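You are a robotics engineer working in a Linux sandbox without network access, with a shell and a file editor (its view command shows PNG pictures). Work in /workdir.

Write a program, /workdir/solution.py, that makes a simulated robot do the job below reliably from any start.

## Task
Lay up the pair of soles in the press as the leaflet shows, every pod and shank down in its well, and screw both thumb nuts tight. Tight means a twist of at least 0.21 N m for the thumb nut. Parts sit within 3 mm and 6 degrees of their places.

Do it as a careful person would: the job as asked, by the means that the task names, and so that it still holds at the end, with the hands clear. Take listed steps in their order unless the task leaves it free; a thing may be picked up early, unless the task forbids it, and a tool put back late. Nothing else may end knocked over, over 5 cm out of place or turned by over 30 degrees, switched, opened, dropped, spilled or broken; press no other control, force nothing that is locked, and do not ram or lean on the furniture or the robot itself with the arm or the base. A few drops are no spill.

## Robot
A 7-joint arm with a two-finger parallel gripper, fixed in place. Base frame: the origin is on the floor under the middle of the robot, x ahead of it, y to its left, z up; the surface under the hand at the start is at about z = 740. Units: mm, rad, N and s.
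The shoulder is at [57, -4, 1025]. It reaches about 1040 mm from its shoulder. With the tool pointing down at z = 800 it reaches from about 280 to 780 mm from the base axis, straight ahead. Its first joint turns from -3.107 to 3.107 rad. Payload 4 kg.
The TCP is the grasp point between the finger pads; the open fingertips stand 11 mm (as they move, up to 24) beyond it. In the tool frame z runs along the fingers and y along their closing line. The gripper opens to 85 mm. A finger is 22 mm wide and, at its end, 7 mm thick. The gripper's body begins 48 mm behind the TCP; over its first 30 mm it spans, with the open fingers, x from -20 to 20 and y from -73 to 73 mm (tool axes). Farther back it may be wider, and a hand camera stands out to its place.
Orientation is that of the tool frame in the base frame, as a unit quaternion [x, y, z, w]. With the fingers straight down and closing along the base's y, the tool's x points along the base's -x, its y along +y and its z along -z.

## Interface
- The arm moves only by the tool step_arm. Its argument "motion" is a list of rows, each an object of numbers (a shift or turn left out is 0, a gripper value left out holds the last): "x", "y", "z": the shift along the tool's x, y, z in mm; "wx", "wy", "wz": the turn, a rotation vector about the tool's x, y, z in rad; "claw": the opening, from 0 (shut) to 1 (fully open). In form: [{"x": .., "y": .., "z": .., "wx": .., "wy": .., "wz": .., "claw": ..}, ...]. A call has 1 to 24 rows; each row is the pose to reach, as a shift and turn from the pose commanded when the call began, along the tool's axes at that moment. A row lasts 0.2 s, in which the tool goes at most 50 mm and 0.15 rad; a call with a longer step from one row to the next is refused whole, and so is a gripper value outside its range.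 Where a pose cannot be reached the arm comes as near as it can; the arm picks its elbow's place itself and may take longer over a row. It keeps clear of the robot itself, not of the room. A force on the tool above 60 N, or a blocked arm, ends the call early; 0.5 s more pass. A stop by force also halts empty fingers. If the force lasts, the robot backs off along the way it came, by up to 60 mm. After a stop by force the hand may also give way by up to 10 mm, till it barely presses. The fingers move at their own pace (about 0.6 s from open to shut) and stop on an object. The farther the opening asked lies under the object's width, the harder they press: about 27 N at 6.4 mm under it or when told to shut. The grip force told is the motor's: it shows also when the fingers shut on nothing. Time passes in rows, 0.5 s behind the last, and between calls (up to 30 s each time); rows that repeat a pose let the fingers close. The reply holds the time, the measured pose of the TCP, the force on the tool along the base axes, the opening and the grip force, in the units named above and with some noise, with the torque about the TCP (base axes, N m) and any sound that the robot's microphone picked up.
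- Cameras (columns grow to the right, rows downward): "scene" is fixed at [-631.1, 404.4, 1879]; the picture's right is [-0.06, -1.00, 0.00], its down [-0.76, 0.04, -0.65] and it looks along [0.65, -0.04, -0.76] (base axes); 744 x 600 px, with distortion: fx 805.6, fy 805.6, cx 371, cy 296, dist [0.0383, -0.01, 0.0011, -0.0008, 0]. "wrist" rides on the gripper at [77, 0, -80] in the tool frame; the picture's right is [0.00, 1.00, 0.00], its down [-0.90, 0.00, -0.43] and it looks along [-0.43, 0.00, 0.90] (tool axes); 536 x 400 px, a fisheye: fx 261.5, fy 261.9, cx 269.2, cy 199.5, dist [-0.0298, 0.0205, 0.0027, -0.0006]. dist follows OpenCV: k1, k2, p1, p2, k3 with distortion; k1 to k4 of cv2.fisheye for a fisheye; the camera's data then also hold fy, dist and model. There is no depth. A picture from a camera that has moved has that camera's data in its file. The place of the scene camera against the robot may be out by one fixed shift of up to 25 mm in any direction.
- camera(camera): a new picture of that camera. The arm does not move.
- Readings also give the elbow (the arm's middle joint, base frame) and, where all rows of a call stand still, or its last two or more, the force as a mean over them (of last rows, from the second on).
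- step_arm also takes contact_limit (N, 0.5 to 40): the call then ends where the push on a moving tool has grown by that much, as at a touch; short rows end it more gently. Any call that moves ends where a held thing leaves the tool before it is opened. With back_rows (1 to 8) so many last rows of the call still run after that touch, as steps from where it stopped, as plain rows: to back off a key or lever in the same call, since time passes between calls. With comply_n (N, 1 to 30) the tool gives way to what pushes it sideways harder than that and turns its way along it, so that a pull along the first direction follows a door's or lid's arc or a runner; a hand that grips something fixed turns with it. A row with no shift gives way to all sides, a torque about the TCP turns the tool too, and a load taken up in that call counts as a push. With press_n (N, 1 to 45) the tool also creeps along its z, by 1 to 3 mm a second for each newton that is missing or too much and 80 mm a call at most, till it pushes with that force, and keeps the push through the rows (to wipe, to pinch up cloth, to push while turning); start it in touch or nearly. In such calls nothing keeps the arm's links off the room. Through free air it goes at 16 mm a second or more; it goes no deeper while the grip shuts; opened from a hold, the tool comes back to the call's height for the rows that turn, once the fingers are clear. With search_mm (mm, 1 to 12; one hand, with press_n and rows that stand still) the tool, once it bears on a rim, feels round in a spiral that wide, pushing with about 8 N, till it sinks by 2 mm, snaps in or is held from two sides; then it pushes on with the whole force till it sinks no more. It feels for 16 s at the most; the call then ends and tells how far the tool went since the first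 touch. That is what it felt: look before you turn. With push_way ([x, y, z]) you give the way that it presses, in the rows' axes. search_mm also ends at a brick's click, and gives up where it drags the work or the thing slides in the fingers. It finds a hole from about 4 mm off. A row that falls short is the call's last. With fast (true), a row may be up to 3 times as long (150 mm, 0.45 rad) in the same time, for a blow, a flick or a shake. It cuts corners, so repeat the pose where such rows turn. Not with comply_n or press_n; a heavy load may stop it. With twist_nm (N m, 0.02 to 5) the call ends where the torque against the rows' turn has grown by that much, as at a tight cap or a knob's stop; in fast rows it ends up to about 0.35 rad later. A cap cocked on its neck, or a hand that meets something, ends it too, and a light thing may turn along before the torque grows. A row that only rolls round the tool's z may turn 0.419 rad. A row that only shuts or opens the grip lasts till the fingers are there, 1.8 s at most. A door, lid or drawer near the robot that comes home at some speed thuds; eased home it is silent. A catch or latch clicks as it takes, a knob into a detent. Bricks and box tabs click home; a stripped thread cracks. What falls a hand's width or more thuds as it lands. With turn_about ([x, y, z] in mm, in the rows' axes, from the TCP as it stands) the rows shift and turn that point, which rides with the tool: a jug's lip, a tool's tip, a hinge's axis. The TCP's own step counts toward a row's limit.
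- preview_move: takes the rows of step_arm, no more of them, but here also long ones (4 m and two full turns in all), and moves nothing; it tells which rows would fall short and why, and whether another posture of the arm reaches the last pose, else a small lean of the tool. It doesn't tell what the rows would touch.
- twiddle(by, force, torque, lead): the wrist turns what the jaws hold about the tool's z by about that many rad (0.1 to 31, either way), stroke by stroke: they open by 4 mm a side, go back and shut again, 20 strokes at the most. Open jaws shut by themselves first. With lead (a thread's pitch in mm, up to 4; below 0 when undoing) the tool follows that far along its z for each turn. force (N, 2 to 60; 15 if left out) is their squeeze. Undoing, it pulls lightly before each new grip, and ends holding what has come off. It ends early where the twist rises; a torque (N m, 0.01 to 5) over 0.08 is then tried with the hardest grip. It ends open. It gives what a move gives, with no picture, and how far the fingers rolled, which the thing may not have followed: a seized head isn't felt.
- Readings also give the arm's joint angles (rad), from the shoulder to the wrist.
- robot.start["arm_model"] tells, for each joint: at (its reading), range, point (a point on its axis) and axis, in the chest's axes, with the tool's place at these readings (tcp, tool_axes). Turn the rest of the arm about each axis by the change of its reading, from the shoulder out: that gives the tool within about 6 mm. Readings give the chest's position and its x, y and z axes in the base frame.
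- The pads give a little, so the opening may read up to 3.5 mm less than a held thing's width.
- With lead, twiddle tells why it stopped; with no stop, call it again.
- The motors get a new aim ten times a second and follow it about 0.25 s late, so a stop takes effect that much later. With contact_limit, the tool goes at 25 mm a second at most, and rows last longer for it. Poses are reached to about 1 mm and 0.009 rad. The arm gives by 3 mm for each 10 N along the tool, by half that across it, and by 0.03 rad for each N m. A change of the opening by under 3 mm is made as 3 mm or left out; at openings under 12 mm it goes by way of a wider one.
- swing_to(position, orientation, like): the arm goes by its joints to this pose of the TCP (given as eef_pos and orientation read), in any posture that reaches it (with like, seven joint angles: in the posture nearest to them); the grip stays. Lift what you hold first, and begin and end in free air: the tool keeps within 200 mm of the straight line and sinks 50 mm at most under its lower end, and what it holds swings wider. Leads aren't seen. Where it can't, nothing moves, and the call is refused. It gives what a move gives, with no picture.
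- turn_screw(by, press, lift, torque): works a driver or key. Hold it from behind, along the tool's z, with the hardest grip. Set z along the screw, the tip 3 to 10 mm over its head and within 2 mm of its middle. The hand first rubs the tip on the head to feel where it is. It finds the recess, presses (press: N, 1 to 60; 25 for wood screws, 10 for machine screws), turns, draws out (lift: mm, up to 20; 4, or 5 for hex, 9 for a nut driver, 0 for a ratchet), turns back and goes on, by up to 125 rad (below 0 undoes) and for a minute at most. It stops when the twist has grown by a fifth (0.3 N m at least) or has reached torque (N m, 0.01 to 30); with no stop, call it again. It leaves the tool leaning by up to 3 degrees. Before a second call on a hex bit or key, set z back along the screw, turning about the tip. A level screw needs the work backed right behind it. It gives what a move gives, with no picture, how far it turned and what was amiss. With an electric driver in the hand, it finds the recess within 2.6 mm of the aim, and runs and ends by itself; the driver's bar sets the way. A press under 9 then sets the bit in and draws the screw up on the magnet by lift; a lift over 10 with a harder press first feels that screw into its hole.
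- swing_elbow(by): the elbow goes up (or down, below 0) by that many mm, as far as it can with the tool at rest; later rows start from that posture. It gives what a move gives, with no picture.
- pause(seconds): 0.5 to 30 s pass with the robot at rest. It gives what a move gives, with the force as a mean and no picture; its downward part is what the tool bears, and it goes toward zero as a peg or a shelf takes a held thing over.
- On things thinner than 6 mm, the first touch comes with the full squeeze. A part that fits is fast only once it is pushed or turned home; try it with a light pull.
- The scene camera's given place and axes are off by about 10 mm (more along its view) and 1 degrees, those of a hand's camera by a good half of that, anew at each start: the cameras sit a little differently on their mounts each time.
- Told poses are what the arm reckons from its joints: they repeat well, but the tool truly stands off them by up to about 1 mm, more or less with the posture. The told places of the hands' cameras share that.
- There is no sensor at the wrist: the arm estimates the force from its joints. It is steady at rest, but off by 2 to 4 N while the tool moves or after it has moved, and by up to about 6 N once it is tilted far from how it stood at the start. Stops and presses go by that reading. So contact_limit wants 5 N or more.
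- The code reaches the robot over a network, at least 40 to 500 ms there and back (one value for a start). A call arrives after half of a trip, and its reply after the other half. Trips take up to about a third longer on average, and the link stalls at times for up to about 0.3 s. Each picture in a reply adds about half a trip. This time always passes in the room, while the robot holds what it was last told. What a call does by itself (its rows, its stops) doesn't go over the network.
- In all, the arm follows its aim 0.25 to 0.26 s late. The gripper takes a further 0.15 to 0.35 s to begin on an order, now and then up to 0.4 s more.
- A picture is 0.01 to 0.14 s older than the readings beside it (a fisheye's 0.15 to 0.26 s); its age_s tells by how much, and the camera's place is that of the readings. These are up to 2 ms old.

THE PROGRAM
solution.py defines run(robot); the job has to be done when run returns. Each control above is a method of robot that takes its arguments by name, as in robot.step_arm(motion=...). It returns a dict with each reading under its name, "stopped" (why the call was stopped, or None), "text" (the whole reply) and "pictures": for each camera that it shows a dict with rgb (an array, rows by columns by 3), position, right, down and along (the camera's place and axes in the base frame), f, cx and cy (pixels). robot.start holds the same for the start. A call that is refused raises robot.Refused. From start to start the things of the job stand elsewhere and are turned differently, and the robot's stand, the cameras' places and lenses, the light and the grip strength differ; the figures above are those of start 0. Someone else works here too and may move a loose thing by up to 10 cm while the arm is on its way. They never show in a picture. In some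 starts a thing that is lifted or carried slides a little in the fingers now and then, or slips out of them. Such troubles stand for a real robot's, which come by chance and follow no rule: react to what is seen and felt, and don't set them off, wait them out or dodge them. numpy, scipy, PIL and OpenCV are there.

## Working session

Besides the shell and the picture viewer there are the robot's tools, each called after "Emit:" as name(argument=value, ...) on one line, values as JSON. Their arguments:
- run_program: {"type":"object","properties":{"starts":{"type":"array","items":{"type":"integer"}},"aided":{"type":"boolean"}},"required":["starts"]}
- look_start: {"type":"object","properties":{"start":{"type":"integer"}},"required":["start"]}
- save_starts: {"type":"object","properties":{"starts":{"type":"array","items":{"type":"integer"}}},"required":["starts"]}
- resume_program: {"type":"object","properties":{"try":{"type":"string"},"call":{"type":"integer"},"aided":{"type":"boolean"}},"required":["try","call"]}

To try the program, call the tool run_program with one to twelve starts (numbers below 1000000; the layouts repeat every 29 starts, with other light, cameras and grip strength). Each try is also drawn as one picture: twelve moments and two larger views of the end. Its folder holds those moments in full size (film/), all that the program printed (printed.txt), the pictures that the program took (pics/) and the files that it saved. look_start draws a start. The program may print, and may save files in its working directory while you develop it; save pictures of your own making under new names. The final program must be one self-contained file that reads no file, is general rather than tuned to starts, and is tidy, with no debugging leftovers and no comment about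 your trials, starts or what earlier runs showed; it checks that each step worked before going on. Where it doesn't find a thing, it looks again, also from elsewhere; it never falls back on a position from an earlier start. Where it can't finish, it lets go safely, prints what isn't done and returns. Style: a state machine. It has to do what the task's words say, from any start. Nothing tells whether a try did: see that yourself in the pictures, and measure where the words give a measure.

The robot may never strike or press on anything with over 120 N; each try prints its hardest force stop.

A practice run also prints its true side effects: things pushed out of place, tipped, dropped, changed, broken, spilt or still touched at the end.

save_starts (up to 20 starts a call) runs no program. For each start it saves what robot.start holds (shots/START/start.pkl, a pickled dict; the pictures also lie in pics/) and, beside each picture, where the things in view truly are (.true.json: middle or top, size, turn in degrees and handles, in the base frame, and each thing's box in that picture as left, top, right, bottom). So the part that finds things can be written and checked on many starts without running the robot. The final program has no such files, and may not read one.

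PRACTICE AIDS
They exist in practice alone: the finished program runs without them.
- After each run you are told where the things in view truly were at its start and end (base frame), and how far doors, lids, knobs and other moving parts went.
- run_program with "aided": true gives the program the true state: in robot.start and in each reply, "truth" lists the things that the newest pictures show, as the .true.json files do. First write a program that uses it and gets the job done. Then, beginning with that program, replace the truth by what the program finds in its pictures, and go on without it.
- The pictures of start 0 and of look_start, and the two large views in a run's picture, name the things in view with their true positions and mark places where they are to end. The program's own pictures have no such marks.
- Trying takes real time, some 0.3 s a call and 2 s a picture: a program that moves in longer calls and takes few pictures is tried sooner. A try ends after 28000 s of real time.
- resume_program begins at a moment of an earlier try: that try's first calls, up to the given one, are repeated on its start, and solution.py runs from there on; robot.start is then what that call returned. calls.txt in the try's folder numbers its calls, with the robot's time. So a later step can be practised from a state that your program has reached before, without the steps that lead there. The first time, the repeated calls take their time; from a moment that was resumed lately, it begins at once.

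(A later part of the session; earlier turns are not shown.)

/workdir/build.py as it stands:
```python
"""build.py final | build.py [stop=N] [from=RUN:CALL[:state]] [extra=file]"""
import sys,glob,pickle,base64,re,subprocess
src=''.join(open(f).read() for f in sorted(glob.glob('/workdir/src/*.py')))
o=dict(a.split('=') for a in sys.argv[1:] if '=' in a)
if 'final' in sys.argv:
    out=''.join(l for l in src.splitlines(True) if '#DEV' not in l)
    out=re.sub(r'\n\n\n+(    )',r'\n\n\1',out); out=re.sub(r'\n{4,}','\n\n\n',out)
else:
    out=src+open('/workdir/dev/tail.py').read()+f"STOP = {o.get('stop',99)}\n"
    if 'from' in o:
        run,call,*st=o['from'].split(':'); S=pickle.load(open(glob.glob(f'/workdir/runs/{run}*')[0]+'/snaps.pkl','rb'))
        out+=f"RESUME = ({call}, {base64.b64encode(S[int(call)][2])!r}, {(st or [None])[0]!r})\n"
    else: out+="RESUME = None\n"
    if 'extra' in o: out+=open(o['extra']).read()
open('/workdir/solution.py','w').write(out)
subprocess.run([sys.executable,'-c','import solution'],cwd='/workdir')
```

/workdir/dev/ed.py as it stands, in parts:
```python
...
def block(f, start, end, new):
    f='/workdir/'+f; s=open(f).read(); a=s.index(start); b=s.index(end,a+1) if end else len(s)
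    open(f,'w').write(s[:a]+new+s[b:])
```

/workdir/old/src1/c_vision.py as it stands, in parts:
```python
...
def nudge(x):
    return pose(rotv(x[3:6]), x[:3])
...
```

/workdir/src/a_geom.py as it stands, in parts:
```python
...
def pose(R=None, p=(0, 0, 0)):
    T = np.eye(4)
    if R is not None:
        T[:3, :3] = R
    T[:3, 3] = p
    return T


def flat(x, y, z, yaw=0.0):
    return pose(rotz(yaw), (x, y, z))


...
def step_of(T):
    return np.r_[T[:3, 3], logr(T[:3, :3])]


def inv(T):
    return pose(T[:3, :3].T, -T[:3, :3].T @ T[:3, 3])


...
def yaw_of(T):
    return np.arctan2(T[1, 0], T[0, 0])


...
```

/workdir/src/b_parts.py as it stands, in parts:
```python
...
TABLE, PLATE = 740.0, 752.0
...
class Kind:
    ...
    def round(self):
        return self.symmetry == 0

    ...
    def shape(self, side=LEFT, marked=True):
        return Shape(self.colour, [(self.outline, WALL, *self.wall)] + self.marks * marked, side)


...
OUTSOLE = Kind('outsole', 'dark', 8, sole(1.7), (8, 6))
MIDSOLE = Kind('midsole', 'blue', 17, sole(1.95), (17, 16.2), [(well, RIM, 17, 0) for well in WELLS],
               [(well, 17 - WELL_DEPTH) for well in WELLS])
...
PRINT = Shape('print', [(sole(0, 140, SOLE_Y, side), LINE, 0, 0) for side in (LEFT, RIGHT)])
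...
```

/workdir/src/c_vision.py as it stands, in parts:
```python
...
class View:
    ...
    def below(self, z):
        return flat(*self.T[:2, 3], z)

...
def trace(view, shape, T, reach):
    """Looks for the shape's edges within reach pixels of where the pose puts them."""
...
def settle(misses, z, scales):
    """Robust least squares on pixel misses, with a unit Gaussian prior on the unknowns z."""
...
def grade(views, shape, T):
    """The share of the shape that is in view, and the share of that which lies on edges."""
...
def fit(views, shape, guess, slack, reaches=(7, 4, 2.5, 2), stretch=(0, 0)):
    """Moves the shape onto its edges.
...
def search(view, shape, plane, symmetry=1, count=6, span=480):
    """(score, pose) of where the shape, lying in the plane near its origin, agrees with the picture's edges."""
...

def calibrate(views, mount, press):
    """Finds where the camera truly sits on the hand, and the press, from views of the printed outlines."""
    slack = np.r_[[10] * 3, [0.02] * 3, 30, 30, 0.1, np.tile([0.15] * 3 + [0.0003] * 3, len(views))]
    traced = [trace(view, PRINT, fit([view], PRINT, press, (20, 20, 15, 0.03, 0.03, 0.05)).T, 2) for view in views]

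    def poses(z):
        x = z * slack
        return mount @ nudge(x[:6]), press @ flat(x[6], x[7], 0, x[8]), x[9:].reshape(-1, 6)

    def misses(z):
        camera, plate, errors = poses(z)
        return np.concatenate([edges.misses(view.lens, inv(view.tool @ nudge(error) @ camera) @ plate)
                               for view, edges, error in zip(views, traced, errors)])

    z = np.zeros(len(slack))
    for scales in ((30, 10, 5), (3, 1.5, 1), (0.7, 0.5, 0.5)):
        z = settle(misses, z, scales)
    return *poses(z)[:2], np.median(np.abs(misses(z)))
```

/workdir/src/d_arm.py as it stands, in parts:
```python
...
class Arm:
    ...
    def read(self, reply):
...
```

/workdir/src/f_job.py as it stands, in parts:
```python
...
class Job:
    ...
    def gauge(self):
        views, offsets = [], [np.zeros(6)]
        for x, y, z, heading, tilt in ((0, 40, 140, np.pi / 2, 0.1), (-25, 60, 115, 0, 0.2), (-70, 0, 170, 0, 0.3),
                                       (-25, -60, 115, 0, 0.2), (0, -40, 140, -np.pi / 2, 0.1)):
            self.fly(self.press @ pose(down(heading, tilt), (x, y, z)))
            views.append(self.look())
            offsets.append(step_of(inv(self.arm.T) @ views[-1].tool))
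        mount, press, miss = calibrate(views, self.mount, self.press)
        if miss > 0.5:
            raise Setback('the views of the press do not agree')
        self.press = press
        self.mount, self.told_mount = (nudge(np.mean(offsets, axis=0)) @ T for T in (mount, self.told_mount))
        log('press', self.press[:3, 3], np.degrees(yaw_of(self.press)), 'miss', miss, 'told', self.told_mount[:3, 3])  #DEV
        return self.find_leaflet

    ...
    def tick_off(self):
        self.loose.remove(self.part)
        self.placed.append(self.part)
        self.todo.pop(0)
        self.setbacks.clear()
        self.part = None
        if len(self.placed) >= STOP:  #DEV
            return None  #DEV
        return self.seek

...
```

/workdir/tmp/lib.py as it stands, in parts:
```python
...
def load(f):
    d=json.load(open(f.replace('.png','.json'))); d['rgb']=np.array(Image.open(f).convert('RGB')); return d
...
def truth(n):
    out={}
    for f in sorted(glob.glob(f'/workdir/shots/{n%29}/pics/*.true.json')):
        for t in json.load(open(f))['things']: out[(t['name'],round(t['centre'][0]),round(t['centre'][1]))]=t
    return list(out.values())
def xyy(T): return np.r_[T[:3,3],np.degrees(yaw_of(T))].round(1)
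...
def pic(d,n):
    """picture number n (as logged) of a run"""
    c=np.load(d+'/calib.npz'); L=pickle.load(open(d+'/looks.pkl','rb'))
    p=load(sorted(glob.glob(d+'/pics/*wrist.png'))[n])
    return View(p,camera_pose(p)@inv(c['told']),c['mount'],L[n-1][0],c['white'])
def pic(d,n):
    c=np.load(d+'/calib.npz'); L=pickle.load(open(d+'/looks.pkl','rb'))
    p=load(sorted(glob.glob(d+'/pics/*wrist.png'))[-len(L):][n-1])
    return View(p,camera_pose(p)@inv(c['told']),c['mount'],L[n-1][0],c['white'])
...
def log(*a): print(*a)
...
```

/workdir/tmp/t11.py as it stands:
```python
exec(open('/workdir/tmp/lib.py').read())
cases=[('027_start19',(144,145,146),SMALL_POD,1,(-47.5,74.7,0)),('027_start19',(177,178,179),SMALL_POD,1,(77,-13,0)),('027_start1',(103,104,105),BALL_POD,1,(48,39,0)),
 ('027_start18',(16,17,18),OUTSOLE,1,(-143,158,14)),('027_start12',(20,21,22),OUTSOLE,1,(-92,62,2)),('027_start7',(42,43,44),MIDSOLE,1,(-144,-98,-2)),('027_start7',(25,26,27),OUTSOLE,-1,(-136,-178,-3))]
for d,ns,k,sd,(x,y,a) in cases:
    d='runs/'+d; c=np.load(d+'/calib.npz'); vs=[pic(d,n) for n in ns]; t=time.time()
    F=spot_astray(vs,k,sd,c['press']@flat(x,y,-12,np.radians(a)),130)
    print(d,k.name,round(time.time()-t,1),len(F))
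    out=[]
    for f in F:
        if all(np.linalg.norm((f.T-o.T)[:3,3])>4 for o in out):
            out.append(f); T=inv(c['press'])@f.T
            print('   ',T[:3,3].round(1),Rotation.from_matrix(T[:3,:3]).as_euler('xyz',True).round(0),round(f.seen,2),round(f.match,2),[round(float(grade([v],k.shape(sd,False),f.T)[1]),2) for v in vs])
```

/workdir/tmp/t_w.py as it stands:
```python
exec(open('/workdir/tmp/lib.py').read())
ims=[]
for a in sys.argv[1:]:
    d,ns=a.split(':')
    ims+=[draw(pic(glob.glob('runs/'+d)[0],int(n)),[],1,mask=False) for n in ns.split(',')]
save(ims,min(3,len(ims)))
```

```bash
cd /workdir && cat > tmp/t13.py <<'E'
exec(open('/workdir/tmp/lib.py').read())
d='runs/027_start7'; c=np.load(d+'/calib.npz')
def P(x,y,z,*e): return c['press']@pose(Rotation.from_euler('xyz',e,True).as_matrix(),(x,y,z))
def sh(T): T=inv(c['press'])@T; return np.r_[T[:3,3],Rotation.from_matrix(T[:3,:3]).as_euler('xyz',True)].round(1)
for n in (2,3,4,5,6,7,10,25,26,27,28,29,30):
    v=pic(d,n); f=fit([v],PRINT,c['press'],(10,10,0,0,0,0.02)); print(n,sh(f.T),round(f.seen,2),round(f.match,2))
for ns,k,sd,T in (((42,43,44),MIDSOLE,1,P(-151.3,-172.9,-7.5,3,3,-16)),((25,26,27),OUTSOLE,-1,P(-56,-208.3,-8.2,-4,2.5,-1.7)),((28,29,30,31),OUTSOLE,-1,P(-56,-208.3,-8.2,-4,2.5,-1.7))):
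    vs=[pic(d,n) for n in ns]
    for v in vs:
        f=fit([v],k.shape(sd),T,(15,15,15,.2,.2,.2)); print('  ',sh(f.T),f.match)
    f=fit(vs,k.shape(sd),T,(15,15,15,.2,.2,.2)); print(sh(f.T),f.match)
E
python tmp/t13.py
```

```text
2 [-3. -0.  0.  0.  0. -0.] 0.9 0.98
3 [ 0.2 -0.4  0.   0.   0.   0. ] 0.91 0.99
4 [-0.1 -0.1  0.   0.   0.  -0. ] 1.0 0.99
5 [ 0.   0.4  0.   0.   0.  -0. ] 0.92 1.0
6 [-0.7 -2.6  0.   0.   0.  -0. ] 0.9 0.98
7 [ 0.2 -0.   0.   0.   0.  -0.1] 1.0 1.0
10 [-0.2  0.7  0.   0.   0.   0. ] 1.0 0.96
25 [-0.1  0.3  0.   0.   0.  -0. ] 0.92 0.72
26 [-0.5 -2.5  0.   0.   0.   0. ] 0.85 0.57
27 [-2.9  0.7  0.   0.   0.   0.1] 0.3 0.94
28 [-0.4 -0.3  0.   0.   0.  -0.1] 1.0 0.69
29 [-0.9 -2.4  0.   0.   0.  -0.1] 1.0 0.63
30 [-2.3  0.6  0.   0.   0.  -0. ] 0.43 0.89
   [-151.7 -173.    -6.6   -3.4    4.2  -16.1] 0.9444444444444444
   [-151.  -174.5   -6.2   -2.4    4.2  -16. ] 0.9771241830065359
   [-154.3 -171.8   -6.3   -2.     4.   -16.1] 0.9183006535947712
[-151.9 -173.8   -9.2   -1.8    3.8  -15.9] 0.7111111111111111
   [ -55.5 -207.8   -8.4   -4.5    2.    -1.6] 1.0
   [ -55.9 -210.6   -8.    -4.9    2.    -1.6] 1.0
   [ -57.8 -207.1   -7.9   -3.6    2.    -1.6] 1.0
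[ -57.1 -208.5  -11.7   -8.2    1.5   -1.4] 0.695906432748538
   [ -55.5 -208.6   -8.2   -5.2    2.1   -1.6] 0.9916666666666667
   [ -56.2 -210.6   -8.1   -4.8    2.1   -1.6] 1.0
   [ -57.4 -207.1   -7.9   -3.1    1.9   -1.7] 1.0
   [ -56.1 -208.3   -7.8   -3.9    2.5   -1.7] 0.9545454545454546
[ -55.8 -208.4   -8.2   -4.1    2.5   -1.7] 0.6404255319148936
```

```bash
cd /workdir && cat > tmp/t14.py <<'E'
exec(open('/workdir/tmp/lib.py').read())
for d in sorted(glob.glob('runs/027*'))+sorted(glob.glob('runs/022*')):
    c=np.load(d+'/calib.npz'); n0=int(open(d+'/log.txt').readline().split()[0]); out=[]
    for n in range(n0-4,n0+1):
        v=pic(d,n); f=fit([v],PRINT,c['press'],(10,10,0,0,0,0.02)); out.append((inv(c['press'])@f.T)[:2,3].round(1))
    print(d[5:],*out,step_of(inv(c['told'])@c['mount']).round(3), open(d+'/log.txt').readline().split('miss')[1][:5])
E
python tmp/t14.py
```

```text
027_start1 [ 0.1 -0. ] [-0.  -0.2] [-0.  0.] [0.1 0.2] [-0.1 -0. ] [-2.916  6.894 -3.528  0.    -0.     0.005]  0.1 
027_start10 [-0.1 -0.1] [-0.  -0.1] [0.1 0.2] [ 0.1 -0. ] [-0.1  0. ] [ 1.206  0.657  6.536  0.008 -0.012 -0.002]  0.11
027_start11 [-0.3 -0. ] [0.3 0. ] [-0.  -0.3] [0.  0.2] [-0.1  0.2] [ -0.466   3.181 -14.775   0.012   0.001  -0.006]  0.11
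027_start12 [ 0. -0.] [-0.1 -0.1] [-0.   0.2] [0.1 0. ] [-0. -0.] [-3.287  3.618  0.879 -0.007  0.005 -0.005]  0.08
027_start14 [-0.3  0. ] [-0.1 -0.2] [0.3 0.6] [ 0.  -0.5] [0.  0.2] [-1.964 -2.523  8.814 -0.007  0.008  0.003]  0.11
027_start15 [-0.1 -0. ] [ 0.1 -0.3] [0.  0.1] [0.1 0.2] [-0.1  0. ] [-2.497  0.442  0.869  0.007 -0.004  0.014]  0.09
027_start16 [ 0.3 -0.1] [-0.1 -0.3] [0.1 0.3] [0.2 0.2] [-0.2 -0.1] [-0.823 -2.275 -1.495 -0.001 -0.002 -0.004]  0.13
027_start18 [-0.1 -0.1] [ 0.  -0.2] [0.  0.2] [0.2 0.2] [-0.4  0.1] [-5.586 -5.17   0.761 -0.004  0.001  0.004]  0.11
027_start19 [-0.1  0.1] [ 0. -0.] [0.1 0. ] [-0.1 -0.1] [0.1 0.1] [ 5.478 -5.407  3.15  -0.007  0.002  0.001]  0.08
027_start4 [ 0.4 -0.1] [-0.1  0.2] [-0.3  0.2] [ 0.3 -0.1] [-0.2 -0.2] [ 0.886  2.915  4.344 -0.003 -0.01   0.013]  0.1 
027_start7 [-3. -0.] [ 0.2 -0.4] [-0.1 -0.1] [0.  0.4] [-0.7 -2.6] [ 5.85   2.257 -1.571 -0.001 -0.004 -0.005]  0.15
027_start9 [-0.2 -0.1] [-0.  -0.3] [0.2 0.3] [ 0.1 -0. ] [-0.1  0.1] [ 3.348 -4.759 -3.055 -0.005 -0.011  0.011]  0.09
022_start0 [-0.2 -0. ] [ 0.1 -0.1] [-0.1 -0. ] [0.1 0.1] [-0.4  0.2] [ 5.171  3.221 -8.544 -0.005  0.005  0.011]  0.1 
022_start13 [-0. -0.] [ 0.  -0.1] [ 0.1 -0.2] [-0.   0.4] [-0. -0.] [-1.683  1.097  4.807  0.001  0.018 -0.011]  0.1 
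022_start17 [-1.  0.] [-0.  -0.1] [0.3 0.2] [ 0.  -0.2] [-0.   0.2] [ 3.643  2.035 -2.425 -0.006  0.007 -0.012]  0.12
022_start2 [ 0.7 -0.1] [-0.3 -0.3] [-0.2  0.1] [0.2 0.6] [-0.3 -0.3] [-0.917 -0.229 -1.321 -0.004 -0.016  0.015]  0.13
022_start22 [-0.2  0. ] [ 0.1 -0. ] [ 0.  -0.1] [-0.   0.1] [-0.   0.1] [ 0.201 -3.115  5.263 -0.002 -0.008 -0.009]  0.09
022_start25 [ 0.4 -0. ] [-0.  -0.1] [-0.3 -0.3] [0.  0.5] [ 0.1 -0.3] [ -2.187   0.994 -10.413   0.     -0.009  -0.006]  0.12
022_start27 [-0.2 -0. ] [ 0.1 -0.2] [0.1 0.1] [0.1 0. ] [-0.1  0.1] [ 1.045 -1.415  0.031  0.001 -0.012  0.003]  0.09
022_start3 [-0.1  0. ] [-0.  -0.2] [0.2 0. ] [-0.1  0.1] [0. 0.] [ 3.348  4.935 11.004 -0.005  0.006  0.008]  0.1 
022_start5 [-0.  0.] [ 0.1 -0.1] [-0.3  0. ] [0.1 0.1] [-0. -0.] [ 3.92   5.575 -1.572  0.009 -0.004 -0.001]  0.09
022_start6 [-0.1 -0. ] [ 0.1 -0.1] [0.1 0. ] [0. 0.] [-0.1  0.1] [ 2.798 -6.533 -5.637  0.005  0.002  0.006]  0.08
022_start8 [-0.4 -0.2] [0. 0.] [ 0.1 -0.2] [0.  0.2] [-0.1 -0. ] [-2.277  5.959  4.528  0.003 -0.011 -0.001]  0.09
022_start9 [-0.2 -0.1] [-0.  -0.2] [0.2 0.2] [0.1 0. ] [-0.2  0.1] [ 3.399 -5.005 -3.053 -0.007 -0.011  0.012]  0.09
```

```bash
cd /workdir && cat > tmp/t15.py <<'E'
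exec(open('/workdir/tmp/lib.py').read())
def raw(d):
    c=np.load(d+'/calib.npz'); n0=int(open(d+'/log.txt').readline().split()[0]); vs=[]
    for n in range(n0-5,n0+1):
        v=pic(d,n); v.T=v.tool@c['told']; vs.append(v)
    view=vs[0]
    for _, guess in search(view, PRINT, view.below(PLATE), count=3):
        found = fit([view], PRINT, guess, (20, 20, 15, 0.03, 0.03, 0.1))
        if found.match > 0.78 and found.seen > 0.7: break
    return c,vs[1:],flat(*found.T[:2, 3], PLATE, yaw_of(found.T))
if __name__=='__main__':
  for d in ('runs/027_start7','runs/022_start17','runs/022_start2','runs/027_start11','runs/022_start3'):
    c,vs,press=raw(d)
    for reaches in ((7,4,2.5,2),(20,12,7,4,2.5,2)):
        print(d,reaches,[round(float(fit([v],PRINT,press,(20,20,15,.03,.03,.05),reaches).match),2) for v in vs])
E
python tmp/t15.py
```

```text
runs/027_start7 (7, 4, 2.5, 2) [0.98, 0.99, 0.99, 1.0, 0.24]
runs/027_start7 (20, 12, 7, 4, 2.5, 2) [0.98, 0.99, 0.99, 1.0, 0.98]
runs/022_start17 (7, 4, 2.5, 2) [0.32, 0.42, 0.3, 0.33, 0.39]
runs/022_start17 (20, 12, 7, 4, 2.5, 2) [0.31, 0.38, 0.36, 0.37, 0.39]
runs/022_start2 (7, 4, 2.5, 2) [0.99, 0.98, 1.0, 1.0, 0.98]
runs/022_start2 (20, 12, 7, 4, 2.5, 2) [0.99, 0.98, 1.0, 1.0, 0.98]
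runs/027_start11 (7, 4, 2.5, 2) [0.99, 0.99, 1.0, 1.0, 0.99]
runs/027_start11 (20, 12, 7, 4, 2.5, 2) [0.99, 0.99, 1.0, 1.0, 0.99]
runs/022_start3 (7, 4, 2.5, 2) [0.99, 1.0, 1.0, 0.98, 0.23]
runs/022_start3 (20, 12, 7, 4, 2.5, 2) [0.99, 1.0, 1.0, 0.98, 0.98]
```

```bash
cd /workdir && python - <<'E'
from dev.ed import *
block('src/c_vision.py','def calibrate',None,'''def calibrate(views, mount, press):
    """Finds where the camera truly sits on the hand, and the press, from views of the printed outlines.

    The views are put right; the third result is the match of the one that agrees least.
    """
    slack = np.r_[[10] * 3, [0.02] * 3, 30, 30, 0.1, np.tile([0.15] * 3 + [0.0003] * 3, len(views))]

    def poses(z):
        x = z * slack
        return mount @ nudge(x[:6]), press @ flat(x[6], x[7], 0, x[8]), x[9:].reshape(-1, 6)

    def misses(z):
        camera, plate, errors = poses(z)
        return np.concatenate([edges.misses(view.lens, inv(view.tool @ nudge(error) @ camera) @ plate)
                               for view, edges, error in zip(views, traced, errors)])

    z = np.zeros(len(slack))
    for _ in range(2):
        fits = [fit([view], PRINT, poses(z)[1], (20, 20, 15, 0.03, 0.03, 0.05), (20, 12, 7, 4, 2.5, 2)) for view in views]
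        traced = [trace(view, PRINT, found.T, 2) for view, found in zip(views, fits)]
        for scales in ((30, 10, 5), (3, 1.5, 1), (0.7, 0.5, 0.5)):
            z = settle(misses, z, scales)
        for view in views:
            view.T = view.tool @ poses(z)[0]
    return *poses(z)[:2], min(grade([view], PRINT, poses(z)[1])[1] for view in views)


''')
sub('src/f_job.py','''        mount, press, miss = calibrate(views, self.mount, self.press)
        if miss > 0.5:''','''        mount, press, match = calibrate(views, self.mount, self.press)
        if match < 0.6:''',"'miss', miss,","'miss', match,")
E
cat > tmp/t16.py <<'E'
__name__='x'
exec(open('/workdir/tmp/t15.py').read())
for d in sorted(glob.glob('runs/027*'))+sorted(glob.glob('runs/022*')):
    c,vs,press=raw(d); m,p,g=calibrate(vs,c['told'],press)
    print(d[5:],round(g,2),(inv(c['press'])@press)[:2,3].round(1),[(inv(p)@fit([v],PRINT,p,(10,10,0,0,0,0.02)).T)[:2,3].round(1).tolist() for v in vs],step_of(inv(c['mount'])@m)[:3].round(2))
E
python tmp/t16.py; head -3 runs/022_start17/log.txt
```

```text
027_start1 0.98 [ 4.3 -4.2] [[0.1, -0.0], [-0.0, -0.2], [-0.0, 0.0], [0.1, 0.2], [-0.1, -0.0]] [0.   0.02 0.  ]
027_start10 0.98 [-1.8 -2.3] [[-0.1, -0.1], [-0.0, -0.1], [0.1, 0.2], [0.1, -0.0], [-0.1, 0.0]] [0.   0.01 0.  ]
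027_start11 0.99 [-3.7 -0.7] [[-0.3, -0.0], [0.3, 0.0], [-0.0, -0.3], [0.0, 0.2], [-0.1, 0.2]] [ 0.   -0.03 -0.01]
027_start12 0.99 [5.7 0.9] [[0.0, -0.0], [-0.1, -0.1], [-0.0, 0.2], [0.1, 0.0], [-0.0, -0.0]] [-0. -0.  0.]
027_start14 0.98 [1. 2.] [[-0.3, 0.0], [-0.1, -0.2], [0.3, 0.6], [0.0, -0.5], [0.0, 0.2]] [0.01 0.   0.  ]
027_start15 0.98 [-6.3 -1.1] [[-0.1, -0.0], [0.1, -0.3], [0.0, 0.1], [0.1, 0.2], [-0.1, 0.0]] [-0.01 -0.01 -0.  ]
027_start16 0.97 [-2.  -3.1] [[0.3, -0.1], [-0.1, -0.3], [0.1, 0.3], [0.2, 0.2], [-0.1, -0.1]] [-0.  0.  0.]
027_start18 0.98 [-0.6 -5.6] [[-0.1, -0.1], [0.0, -0.2], [0.1, 0.2], [0.2, 0.2], [-0.3, 0.0]] [-0.06 -0.08  0.01]
027_start19 0.97 [-3.7  5.4] [[-0.2, 0.1], [0.0, -0.0], [0.1, 0.0], [-0.1, -0.1], [0.1, 0.1]] [-0.01  0.01  0.  ]
027_start4 0.98 [ 6.3 -1. ] [[0.3, -0.1], [-0.1, 0.2], [-0.3, 0.2], [0.3, -0.1], [-0.2, -0.2]] [0. 0. 0.]
027_start7 0.98 [-0.   5.1] [[-0.3, -0.1], [0.3, -0.3], [-0.1, -0.1], [0.3, 0.5], [-0.3, 0.1]] [1.37 0.98 0.24]
027_start9 0.98 [-4.2  2.6] [[-0.1, -0.0], [-0.0, -0.3], [0.2, 0.3], [0.1, -0.0], [-0.1, 0.1]] [ 0.   -0.01 -0.  ]
022_start0 0.98 [4.8 6.6] [[-0.2, -0.1], [0.2, -0.1], [-0.0, -0.0], [0.2, 0.1], [-0.2, 0.1]] [-0.12 -0.19 -0.01]
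022_start13 0.97 [-1.4  4.9] [[-0.0, -0.0], [0.0, -0.1], [0.1, -0.2], [-0.0, 0.4], [-0.0, -0.0]] [-0.    0.01  0.  ]
022_start17 0.15 [-198.2 -124. ] [[-3.8, -0.4], [7.7, -0.8], [-1.7, -0.9], [4.6, 2.2], [-5.2, -0.9]] [ 14.39  -3.96 -20.39]
022_start2 0.98 [-3.4 -5.4] [[0.7, -0.1], [-0.3, -0.3], [-0.2, 0.1], [0.2, 0.6], [-0.3, -0.3]] [0.   0.03 0.01]
022_start22 0.98 [-1.4 -1.7] [[-0.2, -0.0], [0.1, -0.0], [0.0, -0.1], [-0.0, 0.1], [-0.0, 0.1]] [-0.01  0.    0.  ]
022_start25 0.98 [ 1.  -5.5] [[0.4, -0.0], [-0.0, -0.1], [-0.3, -0.3], [0.0, 0.5], [0.1, -0.3]] [-0.02 -0.01 -0.  ]
022_start27 0.99 [ 0.1 -3.3] [[-0.2, -0.0], [0.1, -0.2], [0.1, 0.1], [0.1, 0.0], [-0.1, 0.1]] [0. 0. 0.]
022_start3 0.98 [6.6 8.3] [[-0.1, 0.0], [-0.0, -0.2], [0.2, 0.0], [-0.1, 0.1], [0.0, 0.1]] [0.06 0.1  0.05]
022_start5 0.99 [0.8 3.2] [[-0.0, 0.0], [0.1, -0.1], [-0.3, 0.0], [0.1, 0.1], [-0.0, 0.0]] [ 0.02 -0.02 -0.01]
022_start6 0.98 [-9.3  0.2] [[-0.1, -0.0], [0.1, -0.1], [0.1, 0.0], [0.0, 0.0], [-0.1, 0.1]] [-0.    0.01  0.  ]
022_start8 0.99 [ 3.2 -7.3] [[-0.2, -0.1], [0.1, 0.0], [0.1, -0.2], [0.0, 0.2], [-0.2, 0.1]] [ 0.11 -0.13  0.01]
022_start9 0.98 [-4.2  2.5] [[-0.2, -0.1], [-0.0, -0.2], [0.2, 0.2], [0.1, 0.0], [-0.2, 0.1]] [-0.   -0.01 -0.  ]
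  6 press [395.2  388.26 752.  ] 44.96 miss 0.12 told [ 76.67  -0.09 -80.18]
  7 leaflet [223.   76.2 -12.    0.    0.   -3.2]
 12 missing [] 19
```

```bash
cd /workdir && cat > tmp/t17.py <<'E'
exec(open('/workdir/tmp/lib.py').read())
for d in ['runs/022_start17','runs/022_start2','runs/027_start7','runs/022_start0']:
    c=np.load(d+'/calib.npz'); view=pic(d,1); view.T=view.tool@c['told']
    for s, guess in search(view, PRINT, view.below(PLATE), count=3):
        found = fit([view], PRINT, guess, (20, 20, 15, 0.03, 0.03, 0.1))
        print(d,s,xyy(inv(c['press'])@guess),xyy(inv(c['press'])@found.T),found.seen,found.match)
E
python tmp/t17.py; python tmp/t_w.py 022_start17:1
```

```text
runs/022_start17 4152 [  12.3 -364.1    0.    -2.2] [  15.2 -369.4  -16.2   -1.6] 1.0 0.6035714285714285
runs/022_start17 3813 [  -4.9 -154.8    0.    -2.2] [  -7.6 -156.   -10.8   -5.1] 1.0 0.6392857142857142
runs/022_start17 3791 [-200.1 -118.1    0.    83.3] [-198.2 -124.     6.7   83.3] 1.0 0.4142857142857143
runs/022_start2 4260 [-5.3 -6.9  0.   1. ] [-3.4 -5.4 -5.8  0.9] 1.0 0.9821428571428571
runs/022_start2 3751 [-333.  -121.3    0.  -111.5] [-324.3 -117.     7.9 -112.7] 1.0 0.4785714285714286
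runs/022_start2 3689 [-358.2 -180.8    0.  -175.7] [-356.  -179.7   -1.5 -176.7] 0.9285714285714286 0.38846153846153847
runs/027_start7 4250 [-3.9  4.3  0.  -0.2] [-0.   5.1 -1.4 -0.2] 0.9571428571428572 0.9850746268656716
runs/027_start7 3692 [-287.7   53.1    0.    91.5] [-287.1   56.6    5.6   95.9] 1.0 0.4392857142857143
runs/027_start7 3676 [-390.4  537.4    0.   -57.7] [-398.7  550.3  -12.8  -59.9] 1.0 0.5642857142857143
runs/022_start0 4150 [-0.4  2.4  0.   0.9] [ 4.8  6.6 -7.8  0.7] 0.95 0.9624060150375939
runs/022_start0 3700 [  48.3 -362.4    0.    10.1] [  54.8 -366.2   -7.8    9.9] 1.0 0.5892857142857143
runs/022_start0 3608 [-372.7 -609.1    0.  -126.9] [-375.9 -612.8   -4.6 -130.2] 1.0 0.4392857142857143
```

View /workdir/tmp/a.png

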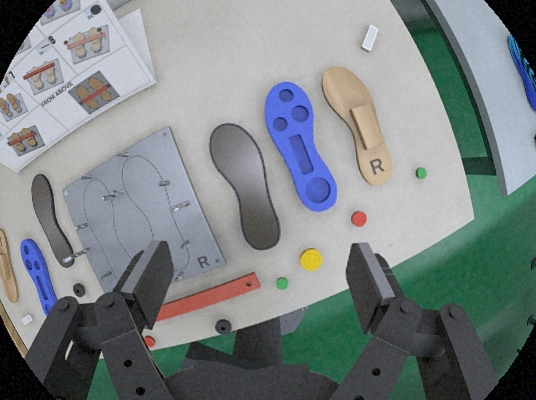

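```bash
cd /workdir && ls runs/022_start17/pics | head -16 | tr '\n' ' '; python -c "
import pickle;L=pickle.load(open('runs/022_start17/looks.pkl','rb'));print(len(L))"; ls runs/022_start17/pics/*wrist.png | wc -l; head -12 runs/022_start17/calls.txt | cut -c1-100; diff <(sed -n '/^def search/,/^def has_colour/p' runs/022_start17/solution.py) <(sed -n '/^def search/,/^def has_colour/p' src/c_vision.py)
```

```text
000_scene.json 000_scene.png 000_wrist.json 000_wrist.png 004_wrist.json 004_wrist.png 007_wrist.json 007_wrist.png 009_wrist.json 009_wrist.png 012_wrist.json 012_wrist.png 014_wrist.json 014_wrist.png 017_wrist.json 017_wrist.png 121
122
1 5.4 s step_arm
2 6.5 s step_arm
3 6.8 s camera
4 11.8 s step_arm
5 12.0 s camera
6 16.3 s step_arm
7 16.5 s camera
8 18.8 s step_arm
9 19.0 s camera
10 21.2 s step_arm
11 21.4 s camera
12 25.6 s step_arm
```

```bash
cd /workdir && python - <<'E'
from dev.ed import *
sub('src/f_job.py',"view.below(PLATE), count=3)","view.below(PLATE))")
E
cat > tmp/t18.py <<'E'
__name__='x'
exec(open('/workdir/tmp/t15.py').read())
d='runs/027_start7'
c,vs,press=raw(d); m,p,g=calibrate(vs,c['told'],press)
D=dict(c); D['mount']=m; D['press']=p; np.savez(d+'/calib.npz',**D)
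E
python tmp/t18.py; sed -i 's/^for d,ns,k,sd,(x,y,a) in cases:/for d,ns,k,sd,(x,y,a) in cases[5:]:/' tmp/t11.py; python tmp/t11.py; cat tmp/t9.py; python - <<'E'
exec(open('/workdir/tmp/lib.py').read())
for t in truth(9): print({k:v for k,v in t.items() if k!='box'})
E
```

```text
runs/027_start7 midsole 26.6 99
    [-151.1 -172.5   -5.6] [ -2.   4. -16.] 1.0 0.95 [0.86, 0.94, 0.82]
runs/027_start7 outsole 17.3 46
    [ -55.4 -207.9   -8.1] [-5.  2. -2.] 0.95 1.0 [1.0, 1.0, 1.0]
exec(open('/workdir/tmp/lib.py').read())
j=snapjob('runs/022_start9',state='seek')
p=[p for p in j.loose if p.kind is OUTSOLE and p.side==LEFT][0]
pl=j.planner(); o=j.planner(without=p)
for g in pl.ranked(p.kind,p.side,p.T,False)[:3]:
    t=time.time(); s=o.staging(p,g,inv(g.T),j.table)
    print(polar(p.T@g.T).round(2),g.opening,None if s is None else (j.show(s),[polar(s@f.T).round(2) for f in grips(p.kind,p.side) if f.final][0]),time.time()-t)
# routes
class A:
    def follow(s,poses,gap=None): s.poses=poses
im=np.full((520,1300,3),255,np.uint8)
d='runs/022_start8'
S=pickle.load(open('runs/022_start0/snaps.pkl','rb'))
for c,v in S.items():
    if v[0]!='carry': continue
    j=snapjob('runs/022_start0',c); j.arm.follow=lambda poses,gap=None: setattr(j,'poses',poses)
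    t=time.time(); _l=log; log=lambda *a:None; j.carry(); log=_l; t=time.time()-t
    P=np.array([apply(inv(j.press),(T@j.held)[:3,3]) for T in j.poses])
    print(v[1],len(P),'peak',P[:,2].max().round(),'xmin',P[:,0].min().round(),round(t,2), 'maxstep',max(np.linalg.norm((b-a)[:3,3]) for a,b in zip(j.poses,j.poses[1:])).round())
    for a,b in zip(P,P[1:]): cv2.line(im,(int(650-a[1]),int(250-a[0])),(int(650-b[1]),int(250-b[0])),tuple(int(x) for x in cv2.applyColorMap(np.uint8([[np.clip((a[2]+12)*2.3,0,255)]]),cv2.COLORMAP_JET)[0,0,::-1]),2)
for s in (1,-1):
    for x,y in PINS: cv2.circle(im,(int(650-s*y),int(250-x)),4,(0,0,0),-1)
    cv2.circle(im,(int(650-s*STUD_Y),int(250-STUD_X)),7,(0,0,0),2)
save([im],1)
{'name': 'left outsole', 'centre': [388.0, 615.0, 744.0], 'size': [78.0, 214.0, 8.0], 'yaw': 139.0, 'tilt': 0, 'foot_top_z': [740.0, 748.0]}
{'name': 'left midsole', 'centre': [720.0, 217.0, 748.0], 'size': [78.0, 214.0, 17.0], 'yaw': -43.0, 'tilt': 0, 'foot_top_z': [740.0, 757.0]}
{'name': 'left press board', 'centre': [154.0, 790.0, 752.0], 'size': [78.0, 214.0, 25.0], 'yaw': -161.0, 'tilt': 0, 'foot_top_z': [740.0, 765.0]}
{'name': 'yellow heel pod', 'centre': [168.0, 564.0, 745.0], 'size': [38.0, 38.0, 10.0], 'yaw': -78.0, 'tilt': 0, 'foot_top_z': [740.0, 750.0]}
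{'name': 'red ball pod', 'centre': [277.0, 506.0, 745.0], 'size': [26.0, 26.0, 10.0], 'yaw': 19.0, 'tilt': 0, 'foot_top_z': [740.0, 750.0]}
{'name': 'green small pod', 'centre': [102.0, 639.0, 745.0], 'size': [21.0, 21.0, 10.0], 'yaw': -92.0, 'tilt': 0, 'foot_top_z': [740.0, 750.0]}
{'name': 'green small pod', 'centre': [211.0, 462.0, 745.0], 'size': [21.0, 21.0, 10.0], 'yaw': -82.0, 'tilt': 0, 'foot_top_z': [740.0, 750.0]}
{'name': 'white arch shank', 'centre': [82.0, 543.0, 745.0], 'size': [18.0, 60.0, 10.0], 'yaw': 62.0, 'tilt': 0, 'foot_top_z': [740.0, 750.0]}
{'name': 'right outsole', 'centre': [655.0, 294.0, 744.0], 'size': [78.0, 214.0, 8.0], 'yaw': -43.0, 'tilt': 0, 'foot_top_z': [740.0, 748.0]}
{'name': 'right midsole', 'centre': [306.0, 687.0, 748.0], 'size': [78.0, 214.0, 17.0], 'yaw': -40.0, 'tilt': 0, 'foot_top_z': [740.0, 757.0]}
{'name': 'right press board', 'centre': [957.0, 209.0, 752.0], 'size': [78.0, 214.0, 25.0], 'yaw': 103.0, 'tilt': 0, 'foot_top_z': [740.0, 765.0]}
{'name': 'yellow heel pod', 'centre': [508.0, 94.0, 745.0], 'size': [38.0, 38.0, 10.0], 'yaw': -158.0, 'tilt': 0, 'foot_top_z': [740.0, 750.0]}
{'name': 'red ball pod', 'centre': [770.0, -29.0, 745.0], 'size': [26.0, 26.0, 10.0], 'yaw': -47.0, 'tilt': 0, 'foot_top_z': [740.0, 750.0]}
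{'name': 'green small pod', 'centre': [479.0, 250.0, 745.0], 'size': [21.0, 21.0, 10.0], 'yaw': 43.0, 'tilt': 0, 'foot_top_z': [740.0, 750.0]}
{'name': 'green small pod', 'centre': [658.0, 47.0, 745.0], 'size': [21.0, 21.0, 10.0], 'yaw': -79.0, 'tilt': 0, 'foot_top_z': [740.0, 750.0]}
{'name': 'white arch shank', 'centre': [730.0, 33.0, 745.0], 'size': [18.0, 60.0, 10.0], 'yaw': -113.0, 'tilt': 0, 'foot_top_z': [740.0, 750.0]}
```

```bash
cd /workdir && python - <<'E'
exec(open('/workdir/tmp/lib.py').read())
f=sorted(glob.glob('/workdir/shots/9/pics/*.true.json')); print(f)
for t in truth(9)[16:]: print({k:v for k,v in t.items() if k!='box'})
print(np.load('runs/027_start9/calib.npz')['leaflet'][:3,3],xyy(np.load('runs/027_start9/calib.npz')['leaflet']))
print([len(truth(n)) for n in range(29)])
E
ls tmp | head -80 | tr '\n' ' '; grep -l "def layout" tmp/*.py
```

```text
['/workdir/shots/9/pics/000_scene.true.json', '/workdir/shots/9/pics/000_wrist.true.json']
[715.618 505.954 740.   ] [715.6 506.  740.   50.7]
[16, 16, 16, 16, 16, 16, 16, 16, 16, 16, 16, 16, 16, 16, 16, 16, 16, 16, 16, 16, 16, 16, 16, 16, 16, 16, 16, 16, 16]
a.png b.png ba2.py ba_plate.py dev.py exp1.py exp2.py exp3.py l9.pkl leaf0.png lib.py mont.py plate.pkl rows.pkl sc_a.png sc_b.png scenes0.png scenes12.png scenes16.png scenes4.png scenes8.png shapes1.py t.py t1.py t10.py t11.py t12.py t13.py t14.py t15.py t16.py t17.py t18.py t2.py t3.py t9.py t_a.py t_c.py t_find.py t_leaf.py t_leaf2.py t_nut.py t_plate.py t_spot.py t_v.py t_w.py 
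```

```bash
cd /workdir && python - <<'E'
from dev.ed import *
sub('dev/tail.py',"> 5400","> 7500")
sub('src/f_job.py','''        self.part = None
        if len(self.placed)''','''        self.part, self.views = None, []
        if len(self.placed)''')
E
python build.py
```

```text
(no output)
```

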